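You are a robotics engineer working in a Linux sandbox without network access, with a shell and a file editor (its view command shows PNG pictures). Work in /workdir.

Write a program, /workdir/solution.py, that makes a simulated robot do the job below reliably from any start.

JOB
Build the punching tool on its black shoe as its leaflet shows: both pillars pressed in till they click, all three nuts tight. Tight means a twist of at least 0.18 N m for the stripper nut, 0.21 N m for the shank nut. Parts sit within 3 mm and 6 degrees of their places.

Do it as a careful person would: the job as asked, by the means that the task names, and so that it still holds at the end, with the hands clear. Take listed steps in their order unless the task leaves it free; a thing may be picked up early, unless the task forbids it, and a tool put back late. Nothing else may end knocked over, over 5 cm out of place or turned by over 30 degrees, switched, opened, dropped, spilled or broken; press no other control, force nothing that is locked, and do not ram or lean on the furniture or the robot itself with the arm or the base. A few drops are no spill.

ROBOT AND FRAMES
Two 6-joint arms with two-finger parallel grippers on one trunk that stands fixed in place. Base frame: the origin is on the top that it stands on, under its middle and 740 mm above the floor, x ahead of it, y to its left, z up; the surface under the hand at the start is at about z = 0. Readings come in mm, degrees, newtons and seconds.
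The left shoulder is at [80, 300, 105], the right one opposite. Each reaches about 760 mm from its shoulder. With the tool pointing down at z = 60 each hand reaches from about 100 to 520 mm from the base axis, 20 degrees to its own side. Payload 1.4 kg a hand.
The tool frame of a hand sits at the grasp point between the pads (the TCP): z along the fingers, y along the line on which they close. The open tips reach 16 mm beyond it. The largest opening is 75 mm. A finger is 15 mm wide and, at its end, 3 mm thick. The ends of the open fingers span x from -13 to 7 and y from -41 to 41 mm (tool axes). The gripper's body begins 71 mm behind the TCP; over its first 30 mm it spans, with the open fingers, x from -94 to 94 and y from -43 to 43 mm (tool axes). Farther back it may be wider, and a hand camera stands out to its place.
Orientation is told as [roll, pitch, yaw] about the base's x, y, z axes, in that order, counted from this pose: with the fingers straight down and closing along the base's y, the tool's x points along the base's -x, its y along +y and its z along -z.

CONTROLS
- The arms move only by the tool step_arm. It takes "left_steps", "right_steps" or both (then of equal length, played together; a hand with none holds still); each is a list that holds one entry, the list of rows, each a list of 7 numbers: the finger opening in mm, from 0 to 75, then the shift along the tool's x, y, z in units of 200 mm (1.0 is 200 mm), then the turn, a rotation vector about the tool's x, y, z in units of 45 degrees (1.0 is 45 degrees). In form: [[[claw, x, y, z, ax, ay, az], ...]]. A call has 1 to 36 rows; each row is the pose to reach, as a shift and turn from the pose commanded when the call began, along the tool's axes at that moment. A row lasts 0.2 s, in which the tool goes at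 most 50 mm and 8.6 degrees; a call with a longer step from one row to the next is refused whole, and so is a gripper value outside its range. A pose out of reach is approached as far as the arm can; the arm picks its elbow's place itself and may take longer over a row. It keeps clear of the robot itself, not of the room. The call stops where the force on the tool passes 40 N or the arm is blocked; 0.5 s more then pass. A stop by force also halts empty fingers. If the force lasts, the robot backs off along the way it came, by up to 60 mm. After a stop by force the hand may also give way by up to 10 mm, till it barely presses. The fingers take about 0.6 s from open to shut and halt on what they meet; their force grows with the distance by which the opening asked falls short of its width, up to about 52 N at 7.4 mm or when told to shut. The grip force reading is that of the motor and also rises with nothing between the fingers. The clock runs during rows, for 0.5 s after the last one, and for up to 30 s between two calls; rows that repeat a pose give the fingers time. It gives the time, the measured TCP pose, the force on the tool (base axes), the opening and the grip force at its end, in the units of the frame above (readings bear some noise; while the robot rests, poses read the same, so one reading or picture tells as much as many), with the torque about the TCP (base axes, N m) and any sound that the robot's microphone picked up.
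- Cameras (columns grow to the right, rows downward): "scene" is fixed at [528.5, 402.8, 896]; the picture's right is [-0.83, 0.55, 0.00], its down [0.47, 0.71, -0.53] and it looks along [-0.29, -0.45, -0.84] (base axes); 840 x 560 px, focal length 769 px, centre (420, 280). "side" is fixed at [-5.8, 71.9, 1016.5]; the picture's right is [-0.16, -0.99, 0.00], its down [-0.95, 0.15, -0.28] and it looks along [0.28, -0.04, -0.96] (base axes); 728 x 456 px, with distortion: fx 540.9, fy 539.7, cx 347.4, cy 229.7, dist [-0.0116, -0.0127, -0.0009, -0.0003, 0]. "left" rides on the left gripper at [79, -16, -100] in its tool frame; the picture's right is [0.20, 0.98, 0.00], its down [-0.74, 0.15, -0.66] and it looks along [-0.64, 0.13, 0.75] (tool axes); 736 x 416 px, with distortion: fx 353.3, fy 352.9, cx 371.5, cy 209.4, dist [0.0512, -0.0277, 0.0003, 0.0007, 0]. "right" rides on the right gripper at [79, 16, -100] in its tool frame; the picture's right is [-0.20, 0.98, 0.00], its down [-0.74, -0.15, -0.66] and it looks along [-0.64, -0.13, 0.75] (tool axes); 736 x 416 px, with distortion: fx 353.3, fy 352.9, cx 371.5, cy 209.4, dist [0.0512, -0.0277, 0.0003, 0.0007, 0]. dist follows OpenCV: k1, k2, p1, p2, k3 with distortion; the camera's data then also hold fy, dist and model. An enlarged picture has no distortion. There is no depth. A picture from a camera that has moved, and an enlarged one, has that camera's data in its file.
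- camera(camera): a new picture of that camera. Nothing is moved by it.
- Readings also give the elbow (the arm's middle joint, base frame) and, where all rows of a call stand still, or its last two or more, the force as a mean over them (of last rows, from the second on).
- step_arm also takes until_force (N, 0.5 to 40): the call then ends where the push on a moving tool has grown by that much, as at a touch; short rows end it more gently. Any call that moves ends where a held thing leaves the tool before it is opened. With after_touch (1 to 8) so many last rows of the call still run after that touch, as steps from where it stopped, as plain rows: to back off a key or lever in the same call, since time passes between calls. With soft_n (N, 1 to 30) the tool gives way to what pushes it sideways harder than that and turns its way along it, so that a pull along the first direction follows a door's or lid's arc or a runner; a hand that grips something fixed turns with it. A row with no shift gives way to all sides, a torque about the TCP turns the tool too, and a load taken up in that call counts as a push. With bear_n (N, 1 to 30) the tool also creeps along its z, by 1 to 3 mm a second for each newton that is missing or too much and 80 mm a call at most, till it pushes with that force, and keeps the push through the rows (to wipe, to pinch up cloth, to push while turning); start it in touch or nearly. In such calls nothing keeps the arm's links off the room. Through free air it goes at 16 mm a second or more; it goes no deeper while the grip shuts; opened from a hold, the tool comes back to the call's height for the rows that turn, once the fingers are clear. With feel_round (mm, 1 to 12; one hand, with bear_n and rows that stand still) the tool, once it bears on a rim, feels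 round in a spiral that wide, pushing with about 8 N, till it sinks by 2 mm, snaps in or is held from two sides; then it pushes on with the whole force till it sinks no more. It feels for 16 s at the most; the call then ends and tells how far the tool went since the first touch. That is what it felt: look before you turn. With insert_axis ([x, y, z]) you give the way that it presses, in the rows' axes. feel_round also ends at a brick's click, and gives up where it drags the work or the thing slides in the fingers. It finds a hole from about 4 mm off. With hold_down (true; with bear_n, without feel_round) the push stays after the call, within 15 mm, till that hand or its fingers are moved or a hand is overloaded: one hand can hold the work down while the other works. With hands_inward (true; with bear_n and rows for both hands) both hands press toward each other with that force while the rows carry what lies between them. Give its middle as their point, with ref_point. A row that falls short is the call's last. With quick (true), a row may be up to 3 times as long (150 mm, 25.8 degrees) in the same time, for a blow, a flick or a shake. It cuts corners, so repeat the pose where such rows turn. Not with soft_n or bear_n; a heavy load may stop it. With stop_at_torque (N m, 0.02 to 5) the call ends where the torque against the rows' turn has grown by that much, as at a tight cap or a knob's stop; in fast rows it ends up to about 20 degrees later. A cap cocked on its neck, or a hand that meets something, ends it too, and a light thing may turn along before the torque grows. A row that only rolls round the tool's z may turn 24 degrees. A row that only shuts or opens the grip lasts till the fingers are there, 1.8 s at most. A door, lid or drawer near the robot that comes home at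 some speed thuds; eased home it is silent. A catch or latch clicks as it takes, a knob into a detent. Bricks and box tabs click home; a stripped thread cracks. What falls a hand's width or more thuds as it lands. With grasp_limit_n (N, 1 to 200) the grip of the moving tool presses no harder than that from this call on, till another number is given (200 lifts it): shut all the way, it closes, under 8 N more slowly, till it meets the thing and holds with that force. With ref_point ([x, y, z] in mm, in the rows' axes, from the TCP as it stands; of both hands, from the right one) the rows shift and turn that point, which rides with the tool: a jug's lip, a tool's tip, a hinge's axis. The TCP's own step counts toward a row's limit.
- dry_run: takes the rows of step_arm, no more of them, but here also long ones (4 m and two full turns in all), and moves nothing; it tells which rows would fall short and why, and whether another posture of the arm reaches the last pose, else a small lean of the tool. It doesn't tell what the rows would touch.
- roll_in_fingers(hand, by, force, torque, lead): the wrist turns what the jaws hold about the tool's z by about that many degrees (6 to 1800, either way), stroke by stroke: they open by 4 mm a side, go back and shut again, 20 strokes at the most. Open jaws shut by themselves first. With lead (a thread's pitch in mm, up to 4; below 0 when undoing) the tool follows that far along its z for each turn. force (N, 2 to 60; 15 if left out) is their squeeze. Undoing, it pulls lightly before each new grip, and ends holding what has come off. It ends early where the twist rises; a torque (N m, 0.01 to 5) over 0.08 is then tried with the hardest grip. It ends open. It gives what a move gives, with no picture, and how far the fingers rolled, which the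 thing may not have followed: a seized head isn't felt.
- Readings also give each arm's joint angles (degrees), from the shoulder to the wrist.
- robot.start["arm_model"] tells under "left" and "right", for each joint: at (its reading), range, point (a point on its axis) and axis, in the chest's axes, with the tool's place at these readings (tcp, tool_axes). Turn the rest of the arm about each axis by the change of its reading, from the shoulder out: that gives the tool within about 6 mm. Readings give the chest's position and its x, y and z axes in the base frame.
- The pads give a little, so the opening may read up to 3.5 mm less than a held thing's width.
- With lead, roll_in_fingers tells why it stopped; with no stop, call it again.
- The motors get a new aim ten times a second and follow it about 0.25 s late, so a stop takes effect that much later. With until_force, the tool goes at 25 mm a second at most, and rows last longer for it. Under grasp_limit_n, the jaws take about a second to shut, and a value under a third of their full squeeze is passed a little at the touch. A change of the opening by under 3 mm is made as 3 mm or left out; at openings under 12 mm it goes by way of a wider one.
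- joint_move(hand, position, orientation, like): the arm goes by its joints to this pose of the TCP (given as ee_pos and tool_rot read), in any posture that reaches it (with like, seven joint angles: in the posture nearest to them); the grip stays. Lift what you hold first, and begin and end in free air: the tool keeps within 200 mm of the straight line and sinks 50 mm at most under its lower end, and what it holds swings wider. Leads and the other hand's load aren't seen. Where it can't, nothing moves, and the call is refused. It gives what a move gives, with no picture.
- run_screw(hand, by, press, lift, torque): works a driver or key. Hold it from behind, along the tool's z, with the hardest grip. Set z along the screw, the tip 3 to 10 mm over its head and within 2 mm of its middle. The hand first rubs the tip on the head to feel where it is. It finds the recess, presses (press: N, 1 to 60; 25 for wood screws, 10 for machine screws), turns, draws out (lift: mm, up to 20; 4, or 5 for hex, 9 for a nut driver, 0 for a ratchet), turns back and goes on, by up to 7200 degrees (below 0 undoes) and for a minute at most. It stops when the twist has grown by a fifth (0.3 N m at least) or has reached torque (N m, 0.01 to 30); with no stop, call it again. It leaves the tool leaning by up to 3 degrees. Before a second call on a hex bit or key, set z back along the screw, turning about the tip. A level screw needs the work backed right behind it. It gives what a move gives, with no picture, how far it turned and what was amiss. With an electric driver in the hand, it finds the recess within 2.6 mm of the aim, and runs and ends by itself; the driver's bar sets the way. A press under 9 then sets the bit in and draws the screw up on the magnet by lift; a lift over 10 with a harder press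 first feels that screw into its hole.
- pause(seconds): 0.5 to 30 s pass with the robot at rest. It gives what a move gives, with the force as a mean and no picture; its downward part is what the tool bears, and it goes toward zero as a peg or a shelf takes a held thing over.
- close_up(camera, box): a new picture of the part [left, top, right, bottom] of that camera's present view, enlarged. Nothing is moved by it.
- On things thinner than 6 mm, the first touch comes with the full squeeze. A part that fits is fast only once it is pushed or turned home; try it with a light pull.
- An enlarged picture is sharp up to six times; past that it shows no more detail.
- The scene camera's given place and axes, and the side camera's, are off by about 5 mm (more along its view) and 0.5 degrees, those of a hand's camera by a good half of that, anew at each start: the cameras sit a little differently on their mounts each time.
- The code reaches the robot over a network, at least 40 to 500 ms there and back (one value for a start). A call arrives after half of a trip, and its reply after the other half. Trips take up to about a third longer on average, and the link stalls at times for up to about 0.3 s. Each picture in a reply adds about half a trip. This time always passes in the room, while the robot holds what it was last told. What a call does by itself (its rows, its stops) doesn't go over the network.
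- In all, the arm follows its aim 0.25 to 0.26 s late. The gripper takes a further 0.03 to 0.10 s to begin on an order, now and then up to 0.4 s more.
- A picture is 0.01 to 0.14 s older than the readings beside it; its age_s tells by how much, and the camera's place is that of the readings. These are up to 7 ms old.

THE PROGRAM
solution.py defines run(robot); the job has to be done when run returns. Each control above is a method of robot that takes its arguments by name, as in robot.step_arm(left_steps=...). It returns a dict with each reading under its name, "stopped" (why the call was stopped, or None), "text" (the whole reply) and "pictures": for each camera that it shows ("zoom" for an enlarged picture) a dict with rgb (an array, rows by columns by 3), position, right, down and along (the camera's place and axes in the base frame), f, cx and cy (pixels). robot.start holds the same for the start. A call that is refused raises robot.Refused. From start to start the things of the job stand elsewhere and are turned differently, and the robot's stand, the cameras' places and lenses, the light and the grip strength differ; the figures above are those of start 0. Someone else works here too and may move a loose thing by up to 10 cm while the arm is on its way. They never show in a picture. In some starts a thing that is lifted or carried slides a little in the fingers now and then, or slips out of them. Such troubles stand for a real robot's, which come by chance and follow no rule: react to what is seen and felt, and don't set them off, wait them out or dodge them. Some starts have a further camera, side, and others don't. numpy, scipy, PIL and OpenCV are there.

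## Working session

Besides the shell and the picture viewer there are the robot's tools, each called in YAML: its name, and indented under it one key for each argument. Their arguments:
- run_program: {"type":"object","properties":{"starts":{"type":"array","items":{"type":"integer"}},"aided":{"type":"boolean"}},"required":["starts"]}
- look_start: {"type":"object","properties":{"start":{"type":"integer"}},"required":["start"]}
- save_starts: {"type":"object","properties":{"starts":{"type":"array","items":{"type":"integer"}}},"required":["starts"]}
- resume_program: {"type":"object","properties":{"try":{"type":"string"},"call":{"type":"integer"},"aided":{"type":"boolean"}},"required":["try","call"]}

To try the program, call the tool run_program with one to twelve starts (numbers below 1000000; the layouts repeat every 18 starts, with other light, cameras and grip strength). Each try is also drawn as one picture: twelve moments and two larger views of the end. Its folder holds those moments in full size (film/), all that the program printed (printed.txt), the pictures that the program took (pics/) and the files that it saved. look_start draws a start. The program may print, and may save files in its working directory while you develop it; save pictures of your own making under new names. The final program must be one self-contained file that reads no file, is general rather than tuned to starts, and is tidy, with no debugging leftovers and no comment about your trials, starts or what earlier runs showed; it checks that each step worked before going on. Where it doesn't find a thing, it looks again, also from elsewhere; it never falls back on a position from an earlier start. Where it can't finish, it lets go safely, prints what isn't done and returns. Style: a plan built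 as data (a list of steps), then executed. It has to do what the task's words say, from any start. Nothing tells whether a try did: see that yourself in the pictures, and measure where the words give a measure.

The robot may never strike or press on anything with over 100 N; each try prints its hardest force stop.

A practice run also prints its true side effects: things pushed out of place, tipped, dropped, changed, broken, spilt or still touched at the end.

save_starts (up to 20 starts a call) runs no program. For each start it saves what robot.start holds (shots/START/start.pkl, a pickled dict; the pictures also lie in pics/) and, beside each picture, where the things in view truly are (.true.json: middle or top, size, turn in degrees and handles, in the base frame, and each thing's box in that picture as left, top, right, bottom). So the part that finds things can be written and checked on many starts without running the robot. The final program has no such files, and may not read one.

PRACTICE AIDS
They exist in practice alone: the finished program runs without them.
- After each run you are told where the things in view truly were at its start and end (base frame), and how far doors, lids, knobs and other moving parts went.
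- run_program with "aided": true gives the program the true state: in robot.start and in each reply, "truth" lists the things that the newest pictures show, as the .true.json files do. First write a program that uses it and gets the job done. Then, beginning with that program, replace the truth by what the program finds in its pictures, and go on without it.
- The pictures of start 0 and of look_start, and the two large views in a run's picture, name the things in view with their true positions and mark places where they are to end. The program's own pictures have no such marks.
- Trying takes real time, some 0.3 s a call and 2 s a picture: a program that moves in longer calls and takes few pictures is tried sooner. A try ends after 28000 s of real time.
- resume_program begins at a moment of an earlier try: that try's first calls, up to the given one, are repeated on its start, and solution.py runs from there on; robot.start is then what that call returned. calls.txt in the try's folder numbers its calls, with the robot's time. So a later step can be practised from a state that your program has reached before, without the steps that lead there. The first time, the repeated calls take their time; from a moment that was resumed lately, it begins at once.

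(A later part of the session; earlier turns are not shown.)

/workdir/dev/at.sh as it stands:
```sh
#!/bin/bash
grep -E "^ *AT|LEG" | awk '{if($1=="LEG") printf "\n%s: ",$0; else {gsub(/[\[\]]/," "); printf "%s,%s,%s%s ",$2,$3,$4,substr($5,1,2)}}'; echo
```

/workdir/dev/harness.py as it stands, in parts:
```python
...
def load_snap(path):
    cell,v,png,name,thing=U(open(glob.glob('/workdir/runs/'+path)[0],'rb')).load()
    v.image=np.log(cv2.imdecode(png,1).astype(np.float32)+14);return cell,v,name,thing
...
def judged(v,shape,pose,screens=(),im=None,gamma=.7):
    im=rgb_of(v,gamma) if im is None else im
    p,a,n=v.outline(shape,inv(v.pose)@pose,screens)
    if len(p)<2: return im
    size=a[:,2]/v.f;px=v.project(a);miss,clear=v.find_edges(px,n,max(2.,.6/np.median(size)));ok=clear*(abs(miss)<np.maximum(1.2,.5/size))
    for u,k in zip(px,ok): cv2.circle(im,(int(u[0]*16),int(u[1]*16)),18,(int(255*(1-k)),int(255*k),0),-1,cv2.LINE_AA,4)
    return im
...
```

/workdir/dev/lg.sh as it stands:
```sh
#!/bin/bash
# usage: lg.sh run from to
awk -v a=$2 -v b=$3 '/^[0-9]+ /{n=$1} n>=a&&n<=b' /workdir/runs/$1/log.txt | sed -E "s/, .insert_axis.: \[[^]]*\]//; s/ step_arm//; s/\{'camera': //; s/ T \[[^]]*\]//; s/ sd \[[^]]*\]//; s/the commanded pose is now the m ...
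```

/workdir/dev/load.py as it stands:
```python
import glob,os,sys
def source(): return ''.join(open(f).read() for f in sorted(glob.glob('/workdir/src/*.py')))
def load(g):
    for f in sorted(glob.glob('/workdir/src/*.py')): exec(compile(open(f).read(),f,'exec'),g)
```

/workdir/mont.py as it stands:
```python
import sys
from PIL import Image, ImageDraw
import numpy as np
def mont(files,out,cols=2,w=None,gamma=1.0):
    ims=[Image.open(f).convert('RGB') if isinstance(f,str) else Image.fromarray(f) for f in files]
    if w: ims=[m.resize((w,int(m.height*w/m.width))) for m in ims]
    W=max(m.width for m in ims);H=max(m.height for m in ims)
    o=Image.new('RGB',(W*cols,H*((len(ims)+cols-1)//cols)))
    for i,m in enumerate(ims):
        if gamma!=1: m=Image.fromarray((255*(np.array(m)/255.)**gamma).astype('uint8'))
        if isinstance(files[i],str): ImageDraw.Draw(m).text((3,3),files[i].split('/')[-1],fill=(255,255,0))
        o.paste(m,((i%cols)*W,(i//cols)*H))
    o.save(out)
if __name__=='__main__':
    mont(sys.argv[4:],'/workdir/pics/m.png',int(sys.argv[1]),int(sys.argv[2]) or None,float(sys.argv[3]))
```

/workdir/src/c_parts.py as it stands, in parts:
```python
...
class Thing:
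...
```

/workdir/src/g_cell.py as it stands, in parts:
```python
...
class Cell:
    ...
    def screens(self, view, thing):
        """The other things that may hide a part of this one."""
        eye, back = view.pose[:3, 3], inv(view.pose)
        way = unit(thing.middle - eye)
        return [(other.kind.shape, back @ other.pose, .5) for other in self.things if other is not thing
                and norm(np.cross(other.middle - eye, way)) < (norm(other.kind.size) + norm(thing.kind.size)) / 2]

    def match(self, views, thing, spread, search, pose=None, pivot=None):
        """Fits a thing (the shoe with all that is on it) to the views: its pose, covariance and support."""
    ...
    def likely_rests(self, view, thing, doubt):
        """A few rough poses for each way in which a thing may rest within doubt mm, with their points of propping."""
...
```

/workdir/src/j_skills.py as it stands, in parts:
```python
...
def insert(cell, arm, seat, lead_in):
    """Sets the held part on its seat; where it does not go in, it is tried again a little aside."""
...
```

run_program:
  starts: [120,121,122,123,124,125,128,133]

```text
start 120: the program ran to its end; ended at 1742 s after 1261 calls; force stops 0; side effects: none; picture: runs/056_start120/film.png
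truly, at the start (base frame, mm): die shoe middle [268.0, -26.0, 28.0], turned -87.0 degrees; die spring middle [312.0, 240.0, 22.0], turned -42.0 degrees; die spring middle [254.0, 225.0, 22.0], turned -53.0 degrees; round die middle [351.0, 53.0, 11.0], turned 113.0 degrees; stripper bar middle [160.0, 80.0, 5.0], turned -30.0 degrees; punch plate middle [216.0, -236.0, 13.0], turned -106.0 degrees; round punch middle [350.0, 195.0, 37.0], turned -90.0 degrees; guide pillar middle [287.0, 101.0, 11.0], turned 102.0 degrees; stripper nut middle [79.0, -54.0, 7.0], turned -138.0 degrees; guide pillar middle [159.0, 183.0, 11.0], turned 142.0 degrees; stripper nut middle [324.0, -195.0, 7.0], turned -8.0 degrees; shank nut middle [346.0, -293.0, 15.0], turned 40.0 degrees; round stone middle [334.0, 372.0, 10.0], turned -90.0 degrees; hexagon stone middle [336.0, 428.0, 9.0], turned -76.0 degrees; small round stone middle [282.0, 400.0, 9.0], turned -90.0 degrees; hexagon stone middle [228.0, 370.0, 9.0], turned -50.0 degrees
truly, at the end (base frame, mm): die shoe middle [268.0, -26.0, 28.0], turned -87.0 degrees; die spring middle [271.0, -82.0, 46.0], turned -67.0 degrees; die spring middle [266.0, 29.0, 46.0], turned -113.0 degrees; round die middle [268.0, -26.0, 21.0], turned 55.0 degrees; stripper bar middle [268.0, -26.0, 39.0], turned 93.0 degrees; punch plate middle [268.0, -26.0, 81.0], turned -88.0 degrees; round punch middle [268.0, -26.0, 72.0], turned 25.0 degrees; guide pillar middle [271.0, -81.0, 55.0], turned -46.0 degrees; stripper nut middle [298.0, -25.0, 51.0], turned -111.0 degrees; guide pillar middle [265.0, 29.0, 55.0], turned 167.0 degrees; stripper nut middle [238.0, -28.0, 51.0], turned -27.0 degrees; shank nut middle [268.0, -26.0,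 107.0], turned 102.0 degrees; hexagon stone middle [228.0, 370.0, 9.0], turned -50.0 degrees; square stone middle [230.0, 430.0, 9.0], turned -70.0 degrees; small round stone middle [282.0, 400.0, 9.0], turned -90.0 degrees; round stone middle [334.0, 372.0, 10.0], turned -90.0 degrees
! 8 406 the pillar has slipped out of the fingers mount/take/draw_off/slide
DROP pillar 434 [ 42 -66 123]
! 8 436 the pillar has slipped out of the fingers mount/attempt/insert/travel
! 8 518 the pillar has slipped out of the fingers mount/take/draw_off/slide
DROP punch plate 704 [-105  -19  151]
! 14 706 the punch plate has slipped out of the fingers mount/attempt/insert/travel
! 14 994 the punch plate has slipped out of the fingers mount/attempt/insert/feel_in
DROP punch 1070 [ 17 -43 250]
! 15 1072 the punch has slipped out of the fingers mount/attempt/insert/travel
! 16 1137 the fingers missed the shank nut mount/take
DROP shank nut 1155 [-78 -65 180]
! 16 1157 the shank nut has slipped out of the fingers mount/attempt/insert/travel
DONE t 1742.2 real 2150

start 121: the program ran to its end; ended at 1755 s after 1363 calls; force stops 0; side effects: none; picture: runs/056_start121/film.png
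truly, at the start (base frame, mm): die shoe middle [343.0, -198.0, 28.0], turned -90.0 degrees; die spring middle [150.0, -59.0, 22.0], turned -4.0 degrees; die spring middle [235.0, 66.0, 22.0], turned 98.0 degrees; round die middle [155.0, 94.0, 11.0], turned -83.0 degrees; stripper bar middle [403.0, -447.0, 5.0], turned 42.0 degrees; punch plate middle [196.0, -174.0, 13.0], turned -118.0 degrees; round punch middle [400.0, 45.0, 37.0], turned -90.0 degrees; guide pillar middle [301.0, 23.0, 11.0], turned -99.0 degrees; stripper nut middle [313.0, -415.0, 7.0], turned 147.0 degrees; guide pillar middle [486.0, 134.0, 11.0], turned 90.0 degrees; stripper nut middle [138.0, -435.0, 7.0], turned -72.0 degrees; shank nut middle [438.0, -219.0, 15.0], turned -52.0 degrees; hexagon stone middle [386.0, 278.0, 9.0], turned -76.0 degrees; round stone middle [384.0, 222.0, 10.0], turned -90.0 degrees; small round stone middle [332.0, 250.0, 9.0], turned -90.0 degrees; square stone middle [280.0, 280.0, 9.0], turned -70.0 degrees
truly, at the end (base frame, mm): die shoe middle [343.0, -198.0, 28.0], turned -90.0 degrees; die spring middle [150.0, -59.0, 22.0], turned -4.0 degrees; die spring middle [235.0, 66.0, 22.0], turned 98.0 degrees; round die middle [343.0, -198.0, 21.0], turned -14.0 degrees; stripper bar middle [343.0, -198.0, 48.0], turned 91.0 degrees; punch plate middle [196.0, -174.0, 13.0], turned -118.0 degrees; round punch middle [400.0, 45.0, 37.0], turned -90.0 degrees; guide pillar middle [301.0, 23.0, 11.0], turned -99.0 degrees; stripper nut middle [329.0, -244.0, 27.0], turned 171.0 degrees; guide pillar middle [486.0, 134.0, 11.0], turned 90.0 degrees; stripper nut middle [138.0, -435.0, 7.0], turned -72.0 degrees; shank nut middle [438.0, -217.0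, 15.0], turned -50.0 degrees; square stone middle [280.0, 280.0, 9.0], turned -70.0 degrees; hexagon stone middle [278.0, 220.0, 9.0], turned -50.0 degrees; small round stone middle [332.0, 250.0, 9.0], turned -90.0 degrees; hexagon stone middle [386.0, 278.0, 9.0], turned -76.0 degrees
DROP die 212 [123  16 101]
! 2 214 the die has slipped out of the fingers mount/attempt/insert/travel
DROP stripper bar 270 [-61 -79  77]
! 3 272 the stripper bar has slipped out of the fingers mount/attempt/insert/travel
DROP stripper nut 333 [-47  15  70]
! 4 335 the stripper nut has slipped out of the fingers mount/attempt/insert/travel
! 4 469 the stripper nut is not found mount/find_parts
! 4 641 the stripper nut is not found check_parts/find_parts
! 4 784 the stripper nut is not found mount/find_parts
! 4 935 the stripper nut is not found mount/find_parts
! 4 1079 the stripper nut is not found mount/find_parts
! 4 1211 the stripper nut is not found mount/find_parts
! 4 1359 the stripper nut is not found mount/find_parts
GAVE UP at 4 put on the first stripper nut

start 122: the program ran to its end; ended at 1602 s after 1132 calls; force stops 0; side effects: none; picture: runs/056_start122/film.png
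truly, at the start (base frame, mm): die shoe middle [330.0, -50.0, 28.0], turned -90.0 degrees; die spring middle [469.0, 74.0, 22.0], turned 147.0 degrees; die spring middle [120.0, -108.0, 22.0], turned -10.0 degrees; round die middle [153.0, -46.0, 11.0], turned -81.0 degrees; stripper bar middle [221.0, -17.0, 5.0], turned 15.0 degrees; punch plate middle [377.0, -231.0, 13.0], turned -94.0 degrees; round punch middle [400.0, 145.0, 37.0], turned -90.0 degrees; guide pillar middle [150.0, 6.0, 20.0], turned 91.0 degrees; stripper nut middle [407.0, 19.0, 7.0], turned 133.0 degrees; guide pillar middle [166.0, 184.0, 11.0], turned 67.0 degrees; stripper nut middle [311.0, -337.0, 7.0], turned -179.0 degrees; shank nut middle [260.0, -198.0, 15.0], turned 44.0 degrees; round stone middle [384.0, 322.0, 10.0], turned -90.0 degrees; hexagon stone middle [386.0, 378.0, 9.0], turned -76.0 degrees; small round stone middle [332.0, 350.0, 9.0], turned -90.0 degrees; hexagon stone middle [278.0, 320.0, 9.0], turned -50.0 degrees
truly, at the end (base frame, mm): die shoe middle [330.0, -50.0, 28.0], turned -90.0 degrees; die spring middle [469.0, 74.0, 22.0], turned 147.0 degrees; die spring middle [120.0, -108.0, 22.0], turned -10.0 degrees; round die middle [153.0, -46.0, 11.0], turned -81.0 degrees; stripper bar middle [254.0, 71.0, 5.0], turned 18.0 degrees; punch plate middle [413.0, -308.0, 13.0], turned -90.0 degrees; round punch middle [400.0, 145.0, 37.0], turned -90.0 degrees; guide pillar middle [150.0, 6.0, 20.0], turned 91.0 degrees; stripper nut middle [407.0, 19.0, 7.0], turned 133.0 degrees; guide pillar middle [166.0, 184.0, 11.0], turned 67.0 degrees; stripper nut middle [311.0, -337.0, 7.0], turned -179.0 degrees; shank nut middle [260.0, -198.0, 15.0],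 turned 44.0 degrees; square stone middle [280.0, 380.0, 9.0], turned -70.0 degrees; hexagon stone middle [278.0, 320.0, 9.0], turned -50.0 degrees; small round stone middle [332.0, 350.0, 9.0], turned -90.0 degrees; round stone middle [384.0, 322.0, 10.0], turned -90.0 degrees
! 2 774 the die is not found mount/find_parts
! 2 1053 there is no way to bring the die to its seat mount/next_leg/next_leg/first_leg
! 2 1118 there is no way to bring the die to its seat mount/next_leg/next_leg/first_leg
! 2 1122 there is no way to bring the die to its seat mount/next_leg/next_leg/first_leg
! 2 1124 there is no way to bring the die to its seat mount/next_leg/next_leg/first_leg
! 2 1126 there is no way to bring the die to its seat mount/next_leg/next_leg/first_leg
! 2 1128 there is no way to bring the die to its seat mount/next_leg/next_leg/first_leg
! 2 1130 there is no way to bring the die to its seat mount/next_leg/next_leg/first_leg
GAVE UP at 2 set the die into the shoe

start 123: the program ran to its end; ended at 2630 s after 1520 calls; force stops 0; side effects: none; picture: runs/056_start123/film.png
truly, at the start (base frame, mm): die shoe middle [346.0, -54.0, 28.0], turned -93.0 degrees; die spring middle [235.0, 124.0, 22.0], turned -121.0 degrees; die spring middle [453.0, 70.0, 22.0], turned -26.0 degrees; round die middle [333.0, 93.0, 11.0], turned -177.0 degrees; stripper bar middle [450.0, -71.0, 5.0], turned 147.0 degrees; punch plate middle [208.0, -239.0, 13.0], turned -34.0 degrees; round punch middle [400.0, 145.0, 37.0], turned -90.0 degrees; guide pillar middle [263.0, -98.0, 11.0], turned -32.0 degrees; stripper nut middle [459.0, -182.0, 7.0], turned 129.0 degrees; guide pillar middle [209.0, -45.0, 11.0], turned 79.0 degrees; stripper nut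 middle [261.0, -39.0, 7.0], turned -13.0 degrees; shank nut middle [385.0, -295.0, 15.0], turned 145.0 degrees; round stone middle [384.0, 322.0, 10.0], turned -90.0 degrees; hexagon stone middle [386.0, 378.0, 9.0], turned -76.0 degrees; small round stone middle [332.0, 350.0, 9.0], turned -90.0 degrees; hexagon stone middle [278.0, 320.0, 9.0], turned -50.0 degrees
truly, at the end (base frame, mm): die shoe middle [345.0, -54.0, 28.0], turned -93.0 degrees; die spring middle [235.0, 124.0, 22.0], turned -121.0 degrees; die spring middle [440.0, 31.0, 13.0], turned 27.0 degrees; round die middle [345.0, -55.0, 21.0], turned -55.0 degrees; stripper bar middle [345.0, -55.0, 39.0], turned 87.0 degrees; punch plate middle [208.0, -239.0, 13.0], turned -34.0 degrees; round punch middle [400.0, 145.0, 37.0], turned -90.0 degrees; guide pillar middle [263.0, -98.0, 11.0], turned -32.0 degrees; stripper nut middle [316.0, -53.0, 51.0], turned 134.0 degrees; guide pillar middle [209.0, -45.0, 11.0], turned 79.0 degrees; stripper nut middle [335.0, -92.0, 27.0], turned -38.0 degrees; shank nut middle [385.0, -295.0, 15.0], turned 145.0 degrees; hexagon stone middle [278.0, 320.0, 9.0], turned -50.0 degrees; small round stone middle [332.0, 350.0, 9.0], turned -90.0 degrees; hexagon stone middle [386.0, 378.0, 9.0], turned -76.0 degrees; round stone middle [384.0, 322.0, 10.0], turned -90.0 degrees
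DROP die 181 [103  11  73]
! 2 183 the die has slipped out of the fingers mount/attempt/insert/travel
! 2 279 the die does not get to its seat mount
! 6 476 the stripper nut has slipped out of the fingers mount/attempt/insert/travel
DROP spring 586 [122 -74 103]
! 6 588 the spring has slipped out of the fingers mount/set_down/attempt/bring_over
! 6 773 the stripper nut is not found mount/find_parts
! 6 900 the stripper nut is not found mount/find_parts
! 6 1063 the stripper nut is not found mount/find_parts
! 6 1199 the stripper nut is not found mount/find_parts
! 6 1337 the stripper nut is not found mount/find_parts
! 6 1516 the stripper nut is not found mount/find_parts
GAVE UP at 6 put on the second stripper nut

start 124: the program ran to its end; ended at 1057 s after 692 calls; force stops 0; side effects: none; picture: runs/056_start124/film.png
truly, at the start (base frame, mm): die shoe middle [340.0, -19.0, 28.0], turned 134.0 degrees; die spring middle [394.0, 294.0, 22.0], turned -177.0 degrees; die spring middle [114.0, 207.0, 22.0], turned 88.0 degrees; round die middle [276.0, 136.0, 11.0], turned 115.0 degrees; stripper bar middle [205.0, -46.0, 5.0], turned -34.0 degrees; punch plate middle [141.0, -147.0, 13.0], turned 13.0 degrees; round punch middle [350.0, 145.0, 37.0], turned -90.0 degrees; guide pillar middle [164.0, 79.0, 11.0], turned 93.0 degrees; stripper nut middle [417.0, -185.0, 7.0], turned -41.0 degrees; guide pillar middle [112.0, 123.0, 11.0], turned 21.0 degrees; stripper nut middle [306.0, -206.0, 7.0], turned 143.0 degrees; shank nut middle [-4.0, -101.0, 15.0], turned -93.0 degrees; round stone middle [334.0, 322.0, 10.0], turned -90.0 degrees; hexagon stone middle [336.0, 378.0, 9.0], turned -76.0 degrees; small round stone middle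 [282.0, 350.0, 9.0], turned -90.0 degrees; hexagon stone middle [228.0, 320.0, 9.0], turned -50.0 degrees
truly, at the end (base frame, mm): die shoe middle [340.0, -19.0, 28.0], turned 134.0 degrees; die spring middle [301.0, 20.0, 46.0], turned 152.0 degrees; die spring middle [366.0, -35.0, 44.0], turned 24.0 degrees; round die middle [340.0, -19.0, 21.0], turned -169.0 degrees; stripper bar middle [340.0, -19.0, 39.0], turned -46.0 degrees; punch plate middle [141.0, -147.0, 13.0], turned 13.0 degrees; round punch middle [350.0, 145.0, 37.0], turned -90.0 degrees; guide pillar middle [378.0, -59.0, 55.0], turned 153.0 degrees; stripper nut middle [361.0, 2.0, 51.0], turned -35.0 degrees; guide pillar middle [301.0, 20.0, 55.0], turned -166.0 degrees; stripper nut middle [318.0, -40.0, 51.0], turned 116.0 degrees; shank nut middle [-4.0, -101.0, 15.0], turned -93.0 degrees; square stone middle [230.0, 380.0, 9.0], turned -70.0 degrees; hexagon stone middle [228.0, 320.0, 9.0], turned -50.0 degrees; small round stone middle [282.0, 350.0, 9.0], turned -90.0 degrees; hexagon stone middle [336.0, 378.0, 9.0], turned -76.0 degrees
DROP die 153 [ 90 -43 107]
! 2 155 the die has slipped out of the fingers mount/attempt/insert/travel
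DROP pillar 470 [ 98  -9 107]
! 8 472 the pillar has slipped out of the fingers mount/attempt/insert/travel
DROP spring 602 [-33 -10 141]
! 12 604 the spring has slipped out of the fingers mount/attempt/insert/travel
! 13 655 there is no way to bring the spring to its seat mount/next_leg/next_leg/first_leg
! 13 661 there is no way to bring the spring to its seat mount/next_leg/next_leg/first_leg
! 13 678 there is no way to bring the spring to its seat mount/next_leg/next_leg/first_leg
! 13 682 there is no way to bring the spring to its seat mount/next_leg/next_leg/first_leg
! 13 684 there is no way to bring the spring to its seat mount/next_leg/next_leg/first_leg
! 13 686 there is no way to bring the spring to its seat mount/next_leg/next_leg/first_leg
! 13 688 there is no way to bring the spring to its seat mount/next_leg/next_leg/first_leg
! 13 690 there is no way to bring the spring to its seat mount/next_leg/next_leg/first_leg
GAVE UP at 13 slip the second spring over its pillar

start 125: the program ran to its end; ended at 1128 s after 683 calls; force stops 0; side effects: none; picture: runs/056_start125/film.png
truly, at the start (base frame, mm): die shoe middle [326.0, -230.0, 28.0], turned 179.0 degrees; die spring middle [280.0, 29.0, 22.0], turned 126.0 degrees; die spring middle [410.0, -143.0, 22.0], turned 105.0 degrees; round die middle [301.0, -116.0, 11.0], turned -72.0 degrees; stripper bar middle [327.0, -360.0, 5.0], turned -170.0 degrees; punch plate middle [165.0, -415.0, 13.0], turned 54.0 degrees; round punch middle [400.0, 45.0, 37.0], turned -90.0 degrees; guide pillar middle [222.0, 102.0, 11.0], turned 159.0 degrees; stripper nut middle [433.0, -424.0, 7.0], turned 48.0 degrees; guide pillar middle [440.0, -51.0, 11.0], turned -170.0 degrees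; stripper nut middle [397.0, -364.0, 7.0], turned -95.0 degrees; shank nut middle [155.0, -141.0, 15.0], turned 43.0 degrees; hexagon stone middle [386.0, 278.0, 9.0], turned -76.0 degrees; round stone middle [384.0, 222.0, 10.0], turned -90.0 degrees; small round stone middle [332.0, 250.0, 9.0], turned -90.0 degrees; square stone middle [280.0, 280.0, 9.0], turned -70.0 degrees
truly, at the end (base frame, mm): die shoe middle [326.0, -230.0, 28.0], turned 179.0 degrees; die spring middle [272.0, -229.0, 46.0], turned 79.0 degrees; die spring middle [382.0, -231.0, 46.0], turned 58.0 degrees; round die middle [326.0, -230.0, 21.0], turned -103.0 degrees; stripper bar middle [326.0, -230.0, 39.0], turned 179.0 degrees; punch plate middle [292.0, -304.0, 13.0], turned 174.0 degrees; round punch middle [400.0, 45.0, 37.0], turned -90.0 degrees; guide pillar middle [271.0, -229.0, 55.0], turned -122.0 degrees; stripper nut middle [326.0, -260.0, 51.0], turned 53.0 degrees; guide pillar middle [381.0, -231.0, 55.0], turned -106.0 degrees; stripper nut middle [327.0, -200.0, 51.0], turned 97.0 degrees; shank nut middle [155.0, -141.0, 15.0], turned 43.0 degrees; square stone middle [280.0, 280.0, 9.0], turned -70.0 degrees; hexagon stone middle [278.0, 220.0, 9.0], turned -50.0 degrees; small round stone middle [332.0, 250.0, 9.0], turned -90.0 degrees; hexagon stone middle [386.0, 278.0, 9.0], turned -76.0 degrees
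DROP stripper bar 185 [-26 105  84]
! 3 187 the stripper bar has slipped out of the fingers mount/attempt/insert/travel
DROP stripper nut 241 [-18  47  70]
! 4 243 the stripper nut has slipped out of the fingers mount/attempt/insert/travel
! 6 351 the stripper nut has slipped out of the fingers mount/set_down/attempt/bring_over
DROP punch plate 635 [ 16  71 135]
! 14 637 the punch plate has slipped out of the fingers mount/attempt/insert/travel
! 14 653 there is no way to bring the punch plate to its seat mount/next_leg/next_leg/first_leg
! 14 669 there is no way to bring the punch plate to its seat mount/next_leg/next_leg/first_leg
! 14 673 there is no way to bring the punch plate to its seat mount/next_leg/next_leg/first_leg
! 14 675 there is no way to bring the punch plate to its seat mount/next_leg/next_leg/first_leg
! 14 677 there is no way to bring the punch plate to its seat mount/next_leg/next_leg/first_leg
! 14 679 there is no way to bring the punch plate to its seat mount/next_leg/next_leg/first_leg
! 14 681 there is no way to bring the punch plate to its seat mount/next_leg/next_leg/first_leg
GAVE UP at 14 slide the punch plate onto the pillars

start 128: the program ran to its end; ended at 3438 s after 2129 calls; force stops 0; side effects: none; picture: runs/056_start128/film.png
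truly, at the start (base frame, mm): die shoe middle [217.0, 88.0, 28.0], turned 106.0 degrees; die spring middle [347.0, -73.0, 22.0], turned -74.0 degrees; die spring middle [315.0, 206.0, 22.0], turned 25.0 degrees; round die middle [348.0, 50.0, 11.0], turned 76.0 degrees; stripper bar middle [440.0, -64.0, 5.0], turned 4.0 degrees; punch plate middle [373.0, -275.0, 13.0], turned 91.0 degrees; round punch middle [400.0, 145.0, 37.0], turned -90.0 degrees; guide pillar middle [325.0, -155.0, 11.0], turned -147.0 degrees; stripper nut middle [462.0, -291.0, 7.0], turned 10.0 degrees; guide pillar middle [426.0, 60.0, 11.0], turned -130.0 degrees; stripper nut middle [443.0, -178.0, 7.0], turned -179.0 degrees; shank nut middle [57.0, -143.0, 15.0], turned 28.0 degrees; round stone middle [384.0, 322.0, 10.0], turned -90.0 degrees; hexagon stone middle [386.0, 378.0, 9.0], turned -76.0 degrees; small round stone middle [332.0, 350.0, 9.0], turned -90.0 degrees; hexagon stone middle [278.0, 320.0, 9.0], turned -50.0 degrees
truly, at the end (base frame, mm): die shoe middle [217.0, 88.0, 28.0], turned 106.0 degrees; die spring middle [347.0, -73.0, 22.0], turned -74.0 degrees; die spring middle [315.0, 206.0, 22.0], turned 25.0 degrees; round die middle [240.0, 72.0, 31.0], turned 38.0 degrees; stripper bar middle [440.0, -64.0, 5.0], turned 4.0 degrees; punch plate middle [373.0, -275.0, 13.0], turned 91.0 degrees; round punch middle [400.0, 145.0, 37.0], turned -90.0 degrees; guide pillar middle [325.0, -155.0, 11.0], turned -147.0 degrees; stripper nut middle [462.0, -291.0, 7.0], turned 10.0 degrees; guide pillar middle [413.0, 45.0, 11.0], turned 166.0 degrees; stripper nut middle [443.0, -178.0, 7.0], turned -179.0 degrees; shank nut middle [232.0, -110.0, 15.0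], turned 72.0 degrees; square stone middle [280.0, 380.0, 9.0], turned -70.0 degrees; hexagon stone middle [278.0, 320.0, 9.0], turned -50.0 degrees; small round stone middle [332.0, 350.0, 9.0], turned -90.0 degrees; round stone middle [384.0, 322.0, 10.0], turned -90.0 degrees
DROP die 156 [-20 -17  90]
! 2 158 the die has slipped out of the fingers mount/attempt/insert/travel
! 2 422 the die is not found mount/find_parts
! 2 747 the die is not found check_parts/find_parts
DROP pillar 1428 [ -99 -174   99]
! 2 1430 the pillar has slipped out of the fingers mount/set_down/attempt/bring_over
! 2 2068 the die does not get to its seat mount
DROP shank nut 2100 [-193   41   59]
! 2 2102 the shank nut has slipped out of the fingers mount/set_down/attempt/bring_over
! 2 2123 there is no way to bring the die to its seat mount/next_leg/next_leg/first_leg
! 2 2127 there is no way to bring the die to its seat mount/next_leg/next_leg/first_leg
GAVE UP at 2 set the die into the shoe

start 133: the program ran to its end; ended at 1806 s after 1181 calls; force stops 0; side effects: none; picture: runs/056_start133/film.png
truly, at the start (base frame, mm): die shoe middle [179.0, 35.0, 28.0], turned -5.0 degrees; die spring middle [332.0, 62.0, 22.0], turned -141.0 degrees; die spring middle [277.0, 264.0, 22.0], turned -126.0 degrees; round die middle [293.0, -22.0, 11.0], turned -81.0 degrees; stripper bar middle [323.0, -381.0, 5.0], turned 121.0 degrees; punch plate middle [309.0, -208.0, 13.0], turned 100.0 degrees; round punch middle [400.0, 145.0, 37.0], turned -90.0 degrees; guide pillar middle [436.0, 153.0, 11.0], turned -92.0 degrees; stripper nut middle [417.0, -103.0, 7.0], turned -108.0 degrees; guide pillar middle [336.0, 249.0, 11.0], turned 8.0 degrees; stripper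 nut middle [135.0, -197.0, 7.0], turned -138.0 degrees; shank nut middle [89.0, -134.0, 15.0], turned 129.0 degrees; round stone middle [384.0, 322.0, 10.0], turned -90.0 degrees; hexagon stone middle [386.0, 378.0, 9.0], turned -76.0 degrees; small round stone middle [332.0, 350.0, 9.0], turned -90.0 degrees; hexagon stone middle [278.0, 320.0, 9.0], turned -50.0 degrees
truly, at the end (base frame, mm): die shoe middle [179.0, 35.0, 28.0], turned -5.0 degrees; die spring middle [332.0, 62.0, 22.0], turned -141.0 degrees; die spring middle [277.0, 264.0, 22.0], turned -126.0 degrees; round die middle [179.0, 36.0, 21.0], turned 140.0 degrees; stripper bar middle [225.0, 9.0, 25.0], turned 169.0 degrees; punch plate middle [309.0, -208.0, 13.0], turned 100.0 degrees; round punch middle [400.0, 145.0, 37.0], turned -90.0 degrees; guide pillar middle [436.0, 153.0, 11.0], turned -92.0 degrees; stripper nut middle [417.0, -103.0, 7.0], turned -108.0 degrees; guide pillar middle [336.0, 249.0, 11.0], turned 8.0 degrees; stripper nut middle [135.0, -197.0, 7.0], turned -138.0 degrees; shank nut middle [89.0, -134.0, 15.0], turned 129.0 degrees; hexagon stone middle [278.0, 320.0, 9.0], turned -50.0 degrees; square stone middle [280.0, 380.0, 9.0], turned -70.0 degrees; small round stone middle [332.0, 350.0, 9.0], turned -90.0 degrees; round stone middle [384.0, 322.0, 10.0], turned -90.0 degrees
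DROP stripper bar 203 [-50  25  73]
! 3 205 the stripper bar has slipped out of the fingers mount/attempt/insert/travel
! 3 351 the stripper bar is not found mount/find_parts
! 3 516 the stripper bar is not found check_parts/find_parts
! 3 633 the stripper bar is not found mount/find_parts
! 3 776 the stripper bar is not found mount/find_parts
! 3 930 the stripper bar is not found mount/find_parts
! 3 1048 the stripper bar is not found mount/find_parts
! 3 1177 the stripper bar is not found mount/find_parts
GAVE UP at 3 lay the stripper bar on the studs
```

```bash
cd /workdir && cat > dev/looks.sh <<'EOF'
#!/bin/bash
# looks.sh run from to [pattern]
awk -v a=$2 -v b=$3 '/^[0-9]+ /{n=$1} n>=a&&n<=b{ if($1=="settle") s=$2; else if($1=="LOOK") print n,s,$0; else if($1~/^(LEG|SEAT|>>|STEP|doubts)/) print n,$0}' /workdir/runs/$1/log.txt | grep -E "${4:-.}" | sed -E 's/LOOK //; s/([0-9])\.[0-9]* *([] -])/\1 \2/2g; s/ +/ /g; s/\[ /[/g; s/ \]/]/g; s/True/T/g; s/False/F/g; s/stripper //; s/punch plate/plate/'
EOF
chmod +x dev/looks.sh; dev/looks.sh 056_start122 0 400 'die|pillar|LEG|STEP' | head -40
```

```text
 STEP 0 find the shoe
56 STEP 1 find the parts
121 0.88 die [150 -45 11] [1 0 0] T F
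129 0.77 pillar [145 12 10] [1 -3 9] T T
144 0.72 pillar [167 187 10] [-1 -0 5] T T
147 STEP 2 set the die into the shoe
147 LEG pillar left tilt 112 cost 1.5 [235 115 14] 13s
151 0.43 pillar [146 8 20] [-10 -7 -9] T F
151 LEG die right tilt 0 cost 4.3 seat 1s
157 0.62 die [151 -44 11] [-0 -0 -0] T F
158 0.59 pillar [136 1 10] [6 6 7] T T
158 LEG pillar left tilt 112 cost 1.6 [235 115 14] 20s
163 0.49 pillar [142 8 18] [6 -6 -7] T F
163 LEG die left tilt -7 cost 4.9 seat 1s
167 0.72 die [151 -44 11] [0 0 0] F F
172 0.94 die [151 -44 11] [0 0 0] F F
175 0.92 die [151 -44 11] [0 0 0] F F
196 0.39 die [275 85 13] [0 0 0] F F
199 0.19 die [275 85 13] [0 0 0] F F
204 0.37 die [355 -147 13] [0 0 0] F F
207 0.41 die [355 -147 13] [0 0 0] F F
210 0.37 die [227 -222 13] [0 0 0] F F
213 0.32 die [227 -222 13] [0 0 0] F F
216 0.36 die [270 -92 13] [0 0 0] F F
219 0.32 die [270 -92 13] [0 0 0] F F
262 0.34 die [75 -12 13] [0 0 0] F F
265 0.32 die [75 -12 13] [0 0 0] F F
268 0.15 die [112 -80 13] [0 0 0] F F
271 0.15 die [112 -80 13] [0 0 0] F F
274 0.3 die [45 -65 13] [0 0 0] F F
277 0.31 die [45 -65 13] [0 0 0] F F
282 0.28 die [510 145 13] [0 0 0] F F
285 0.46 die [510 145 13] [0 0 0] F F
296 0.37 die [397 -140 13] [0 0 0] F F
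299 0.32 die [397 -140 13] [0 0 0] F F
302 0.43 die [370 -140 13] [0 0 0] F F
305 0.42 die [370 -140 13] [0 0 0] F F
308 0.5 die [382 -135 13] [0 0 0] F F
311 0.33 die [382 -135 13] [0 0 0] F F
314 0.24 die [335 -202 13] [0 0 0] F F
```

```bash
cd /workdir && cat dev/jv.py; dev/py /workdir/dev/jv.py 3 600 056_start122 121 129 151 157 158 163 2>&1 | tail -6
```

```text
# judged look_at snaps: cols width run n1 n2 ...
from harness import *
ims=[]
for a in sys.argv[3:]:
    if '_' in a: run=a;continue
    cell,v,name,thing=load_snap('%s/snaps/%04d_*'%(run,int(a)));s,pose,pr=cell.settle(v,thing,12)
    fn='/tmp/%s_%s_%.2f.png'%(run[-3:],a,s);Image.fromarray(judged(v,thing.kind.shape,pose,cell.screens(v,thing))).save(fn);ims.append(fn)
os.system('cd /workdir; python mont.py %s %s 1 '%tuple(sys.argv[1:3])+' '.join(ims))
```

View /workdir/pics/m.png

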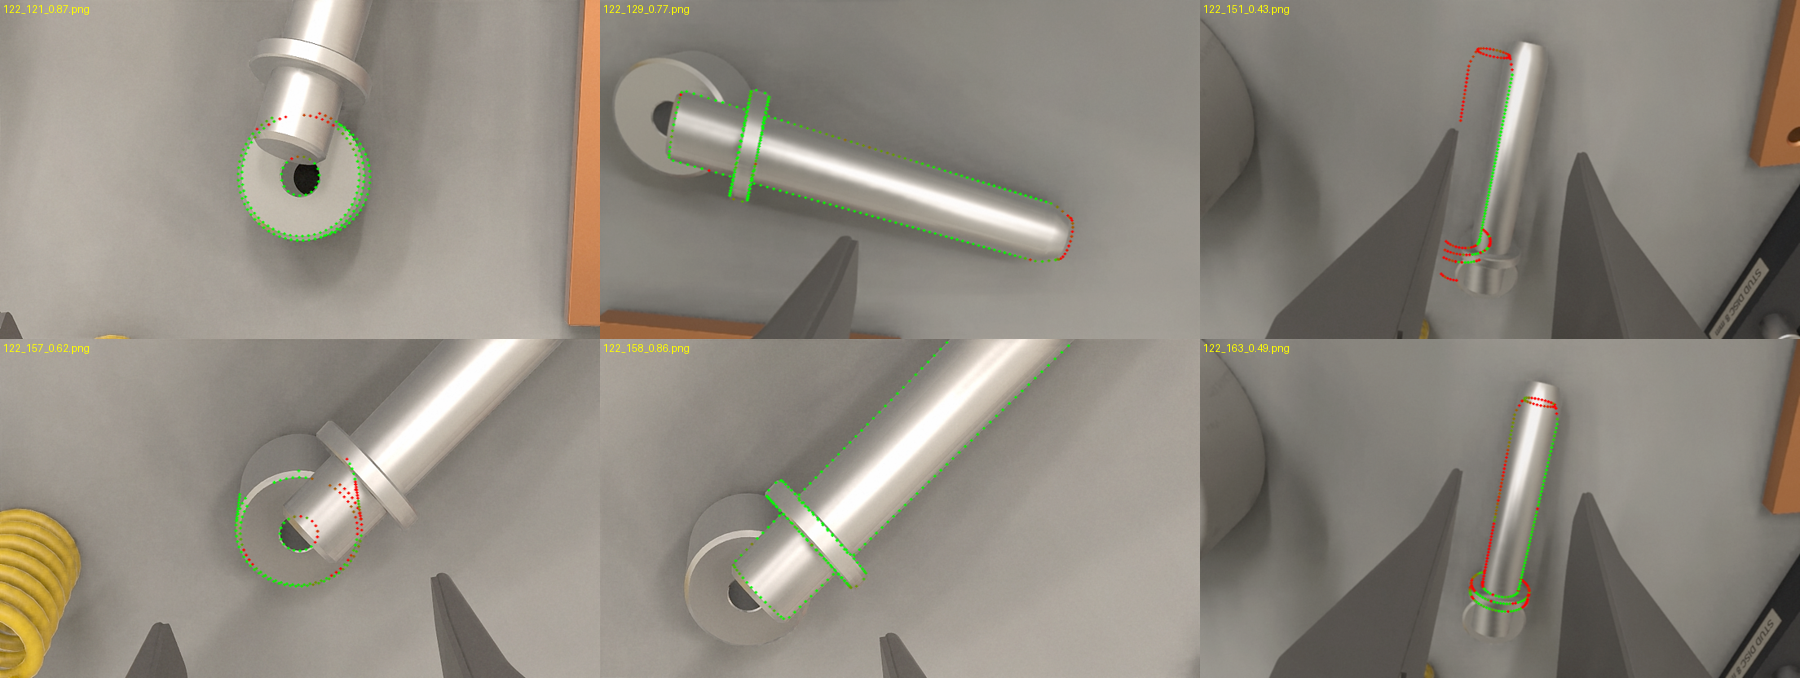

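```bash
cd /workdir && cat > /tmp/s.py <<'EOF'
import sys,re;sys.path.insert(0,'/workdir/dev')
from harness import *
ims=[]
for n in (151,163):
    cell,v,name,t=load_snap('056_start122/snaps/%04d_*'%n)
    print('prior',t.middle,t.pose[:3,2])
    for se in (0,6,12):
        p,_,s=cell.match([v],t,[3,3,2,.05,.05,.05],se);print(se,s,Thing(t.kind,p).middle,p[:3,2])
    ims.append(judged(v,t.kind.shape,p,cell.screens(v,t)))
    for pose,pivot in cell.likely_rests(v,t,12):
        if pivot is not None:
            p,_,s=cell.match([v],t,[3,3,.8,.07,.07,.05],0,pose,pivot);print('  ',Thing(t.kind,pose).middle,pose[:3,2],round(s,2))
mont(ims,'/workdir/pics/m.png',2)
EOF
dev/py /tmp/s.py
```

```text
prior [146.62   8.87  20.35] [-0.01  0.97 -0.26]
0 0.6366728 [147.76   8.84  18.38] [-0.01  0.96 -0.26]
6 0.6335105 [147.76   8.84  18.38] [-0.01  0.96 -0.26]
12 0.63397545 [147.76   8.84  18.38] [-0.01  0.96 -0.26]
   [152.68  12.9   21.75] [-0.13  0.98  0.15] 0.26
   [152.68  11.4   21.75] [-0.13  0.98  0.15] 0.23
   [157.23  12.92  21.75] [-0.25  0.96  0.15] 0.25
   [157.23  11.42  21.75] [-0.25  0.96  0.15] 0.24
   [136.18   3.9   21.75] [-0.13  0.98  0.15] 0.36
prior [142.12   8.06  18.73] [-0.03  0.97 -0.23]
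0 0.3240605 [141.18   8.47  18.87] [-0.03  0.97 -0.23]
6 0.6344727 [147.18   9.1   18.38] [-0.01  0.97 -0.25]
12 0.63301533 [147.17   9.09  18.36] [-0.01  0.97 -0.25]
   [133.14   6.09  21.75] [-0.03  0.99  0.15] 0.36
   [133.14   9.09  21.75] [-0.03  0.99  0.15] 0.33
   [133.14   4.59  21.75] [-0.03  0.99  0.15] 0.34
   [133.16   6.1   21.75] [-0.09  0.98  0.15] 0.35
   [133.05   9.96  21.6 ] [-0.03  0.96 -0.28] 0.38
```

View /workdir/pics/m.png

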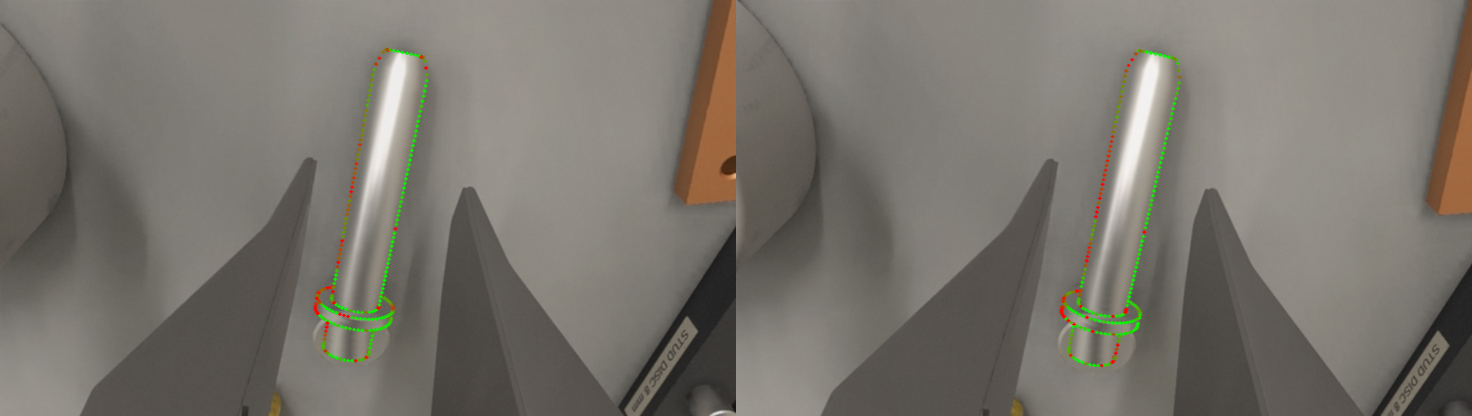

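```bash
cd /workdir && dev/looks.sh 056_start121 272 335 | tail -9; awk '/^29[0-9] /,/^33[0-9] /' runs/056_start121/log.txt | dev/at.sh; echo; dev/looks.sh 056_start123 183 300 | awk 'NR<12||NR>36' | cut -c1-90; dev/looks.sh 056_start123 476 590 | tail -6; echo; dev/looks.sh 056_start124 604 662 | tail -12
```

```text
293 0.54 bar [417 -270 5] [4 3 0] T F
294 0.92 shank nut [437 -226 14] [-1 1 0] T F
321 doubts []
321 SEAT bar T T
321 STEP 4 put on the first nut
321 LEG nut right tilt 15 cost 1.9 seat 1s
325 0.8 nut [309 -421 6] [-1 0 0] T F
333 >> DROP nut 333 [-47 15 70]
335 >> ! 4 335 the nut has slipped out of the fingers mount/attempt/insert/travel
-0.3,-0.3,23.9fo -0.6,-0.5,16.7fe -2.6,-0.9,14.3si -5.4,-0.1,8.ci -5.9,0.2,3.9si -4.3,0.6,-2.3ci 
LEG stripper nut right tilt 15 cost 1.9 seat 1s: 

183 >> ! 2 183 the die has slipped out of the fingers mount/attempt/insert/travel
203 0.82 die [362 32 13] [-0 9 -0] T F
203 LEG die right tilt 98 cost 3.6 [317 -207 13] 4s
209 0.89 die [362 41 13] [-1 1 0] T F
210 0.83 rack [400 148 17] [-2 -4 -0] T F
210 LEG die right tilt -90 cost 5.2 [317 -207 13] 3s
214 0.85 die [361 43 13] [0 0 -0] T F
215 0.83 rack [398 144 17] [0 0 0] T F
233 0.91 die [310 -200 13] [-1 -1 0] T F
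233 LEG die right tilt -82 cost 1.6 [317 -207 13] 4s
237 0.5 die [308 -201 13] [5 -3 -0] T F
279 0.89 die [314 -205 13] [-7 2 0] T F
279 >> ! 2 279 the die does not get to its seat mount
286 0.96 shank nut [385 -297 14] [0 -0 0] T F
289 0.87 plate [206 -240 12] [-0 -1 0] T F
292 0.8 die [307 -202 14] [0 -0 -0] T F
295 0.91 nut [459 -183 6] [1 -0 0] T F
298 0.72 pillar [262 -98 10] [0 -0 0] T F
299 1.01 nut [259 -39 6] [1 -0 0] T F
571 0.73 nut [465 50 12] [0 0 0] F F
574 1.0 nut [465 50 12] [8 13 0] T F
574 LEG spring left tilt -7 cost 3.1 [310 90 0] 5s
578 0.84 spring [456 72 21] [-2 -2 0] T F
586 >> DROP spring 586 [122 -74 103]
588 >> ! 6 588 the spring has slipped out of the fingers mount/set_down/attempt/bring_over

604 >> ! 12 604 the spring has slipped out of the fingers mount/attempt/insert/travel
622 0.24 spring [410 -5 12] [0 0 0] F F
625 0.82 spring [410 -5 12] [-18 -12 0] T F
625 LEG spring left tilt 22 cost 3.7 seat 2s
631 0.84 spring [407 295 21] [-3 -1 -0] T F
655 doubts []
655 SEAT spring T T
655 STEP 13 slip the second spring over its pillar
655 >> ! 13 655 there is no way to bring the spring to its seat mount/next_leg/next_leg/first_leg
661 >> ! 13 661 there is no way to bring the spring to its seat mount/next_leg/next_leg/first_leg
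```

```bash
cd /workdir && dev/looks.sh 056_start123 237 270 | cut -c1-70 | head -12; dev/lg.sh 056_start121 298 318 150 | grep -E "fit \[[^(]*\(np[^(]*\([^(]*$|bear_n" | head -12; cat dev/raw.py | head -5; dev/py /workdir/dev/raw.py 5 370 056_start121 293 300 307 321 056_start123 203 233 237 574 056_start124 625 655 2>&1 | tail -1
```

```text
237 0.5 die [308 -201 13] [5 -3 -0] T F
237 LEG die right tilt -82 cost 1.7 [317 -207 13] 4s
240 0.9 die [314 -205 13] [-7 2 0] T F
240 LEG die right tilt -82 cost 1.6 [317 -207 13] 4s
243 0.41 die [307 -202 14] [0 0 0] F F
246 0.48 die [307 -202 14] [0 0 0] F F
249 0.86 die [307 -202 14] [1 -0 -0] T F
249 LEG die right tilt -82 cost 1.6 [317 -207 13] 5s
252 0.47 die [308 -203 13] [5 -1 -0] T F
252 LEG die right tilt -82 cost 1.7 [317 -207 13] 5s
255 0.88 die [314 -204 13] [-7 1 0] T F
255 LEG die right tilt -82 cost 1.6 [317 -207 13] 4s
   fit [-0.04 -0.8   0.57] [ 0.05  0.28 -0.1 ] sup [(np.float32(0.63), 154)]
   fit [ 1.56 -0.73 -1.71] [ 0.06  3.19 -0.14] sup [(np.float32(0.66), 155)]
   fit [ 0.54 -0.36 -1.88] [ 0.02 -0.15 -0.13] sup [(np.float32(0.63), 154)]
   fit [ 2.51 -0.34 -3.55] [ 0.03  4.2  -0.07] sup [(np.float32(0.62), 155)]
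   fit [-0.6  -0.87  2.05] [0.01 0.09 0.43] sup [(np.float32(0.6), 154)]
   fit [ 2.5  -0.46 -3.63] [0.   4.2  0.01] sup [(np.float32(0.62), 154)]
311 right t 362.7 rows 11 {'bear_n': 4} [344.9, -191.3, 68.7] [1.2, -3.7, 0.1] F [1.2, 0.7, 4.0] w 25.5 57.8  
314 right t 373.0 rows 8 {'bear_n': 4} [348.3, -192.7, 58.4] [0.6, -4.4, 0.2] F [1.4, 0.0, 2.5] w 25.5 57.8  
# raw snaps: cols width run n1 n2 ...
from harness import *
ims=[];run=None
for a in sys.argv[3:]:
    if '_' in a: run=a;continue
```

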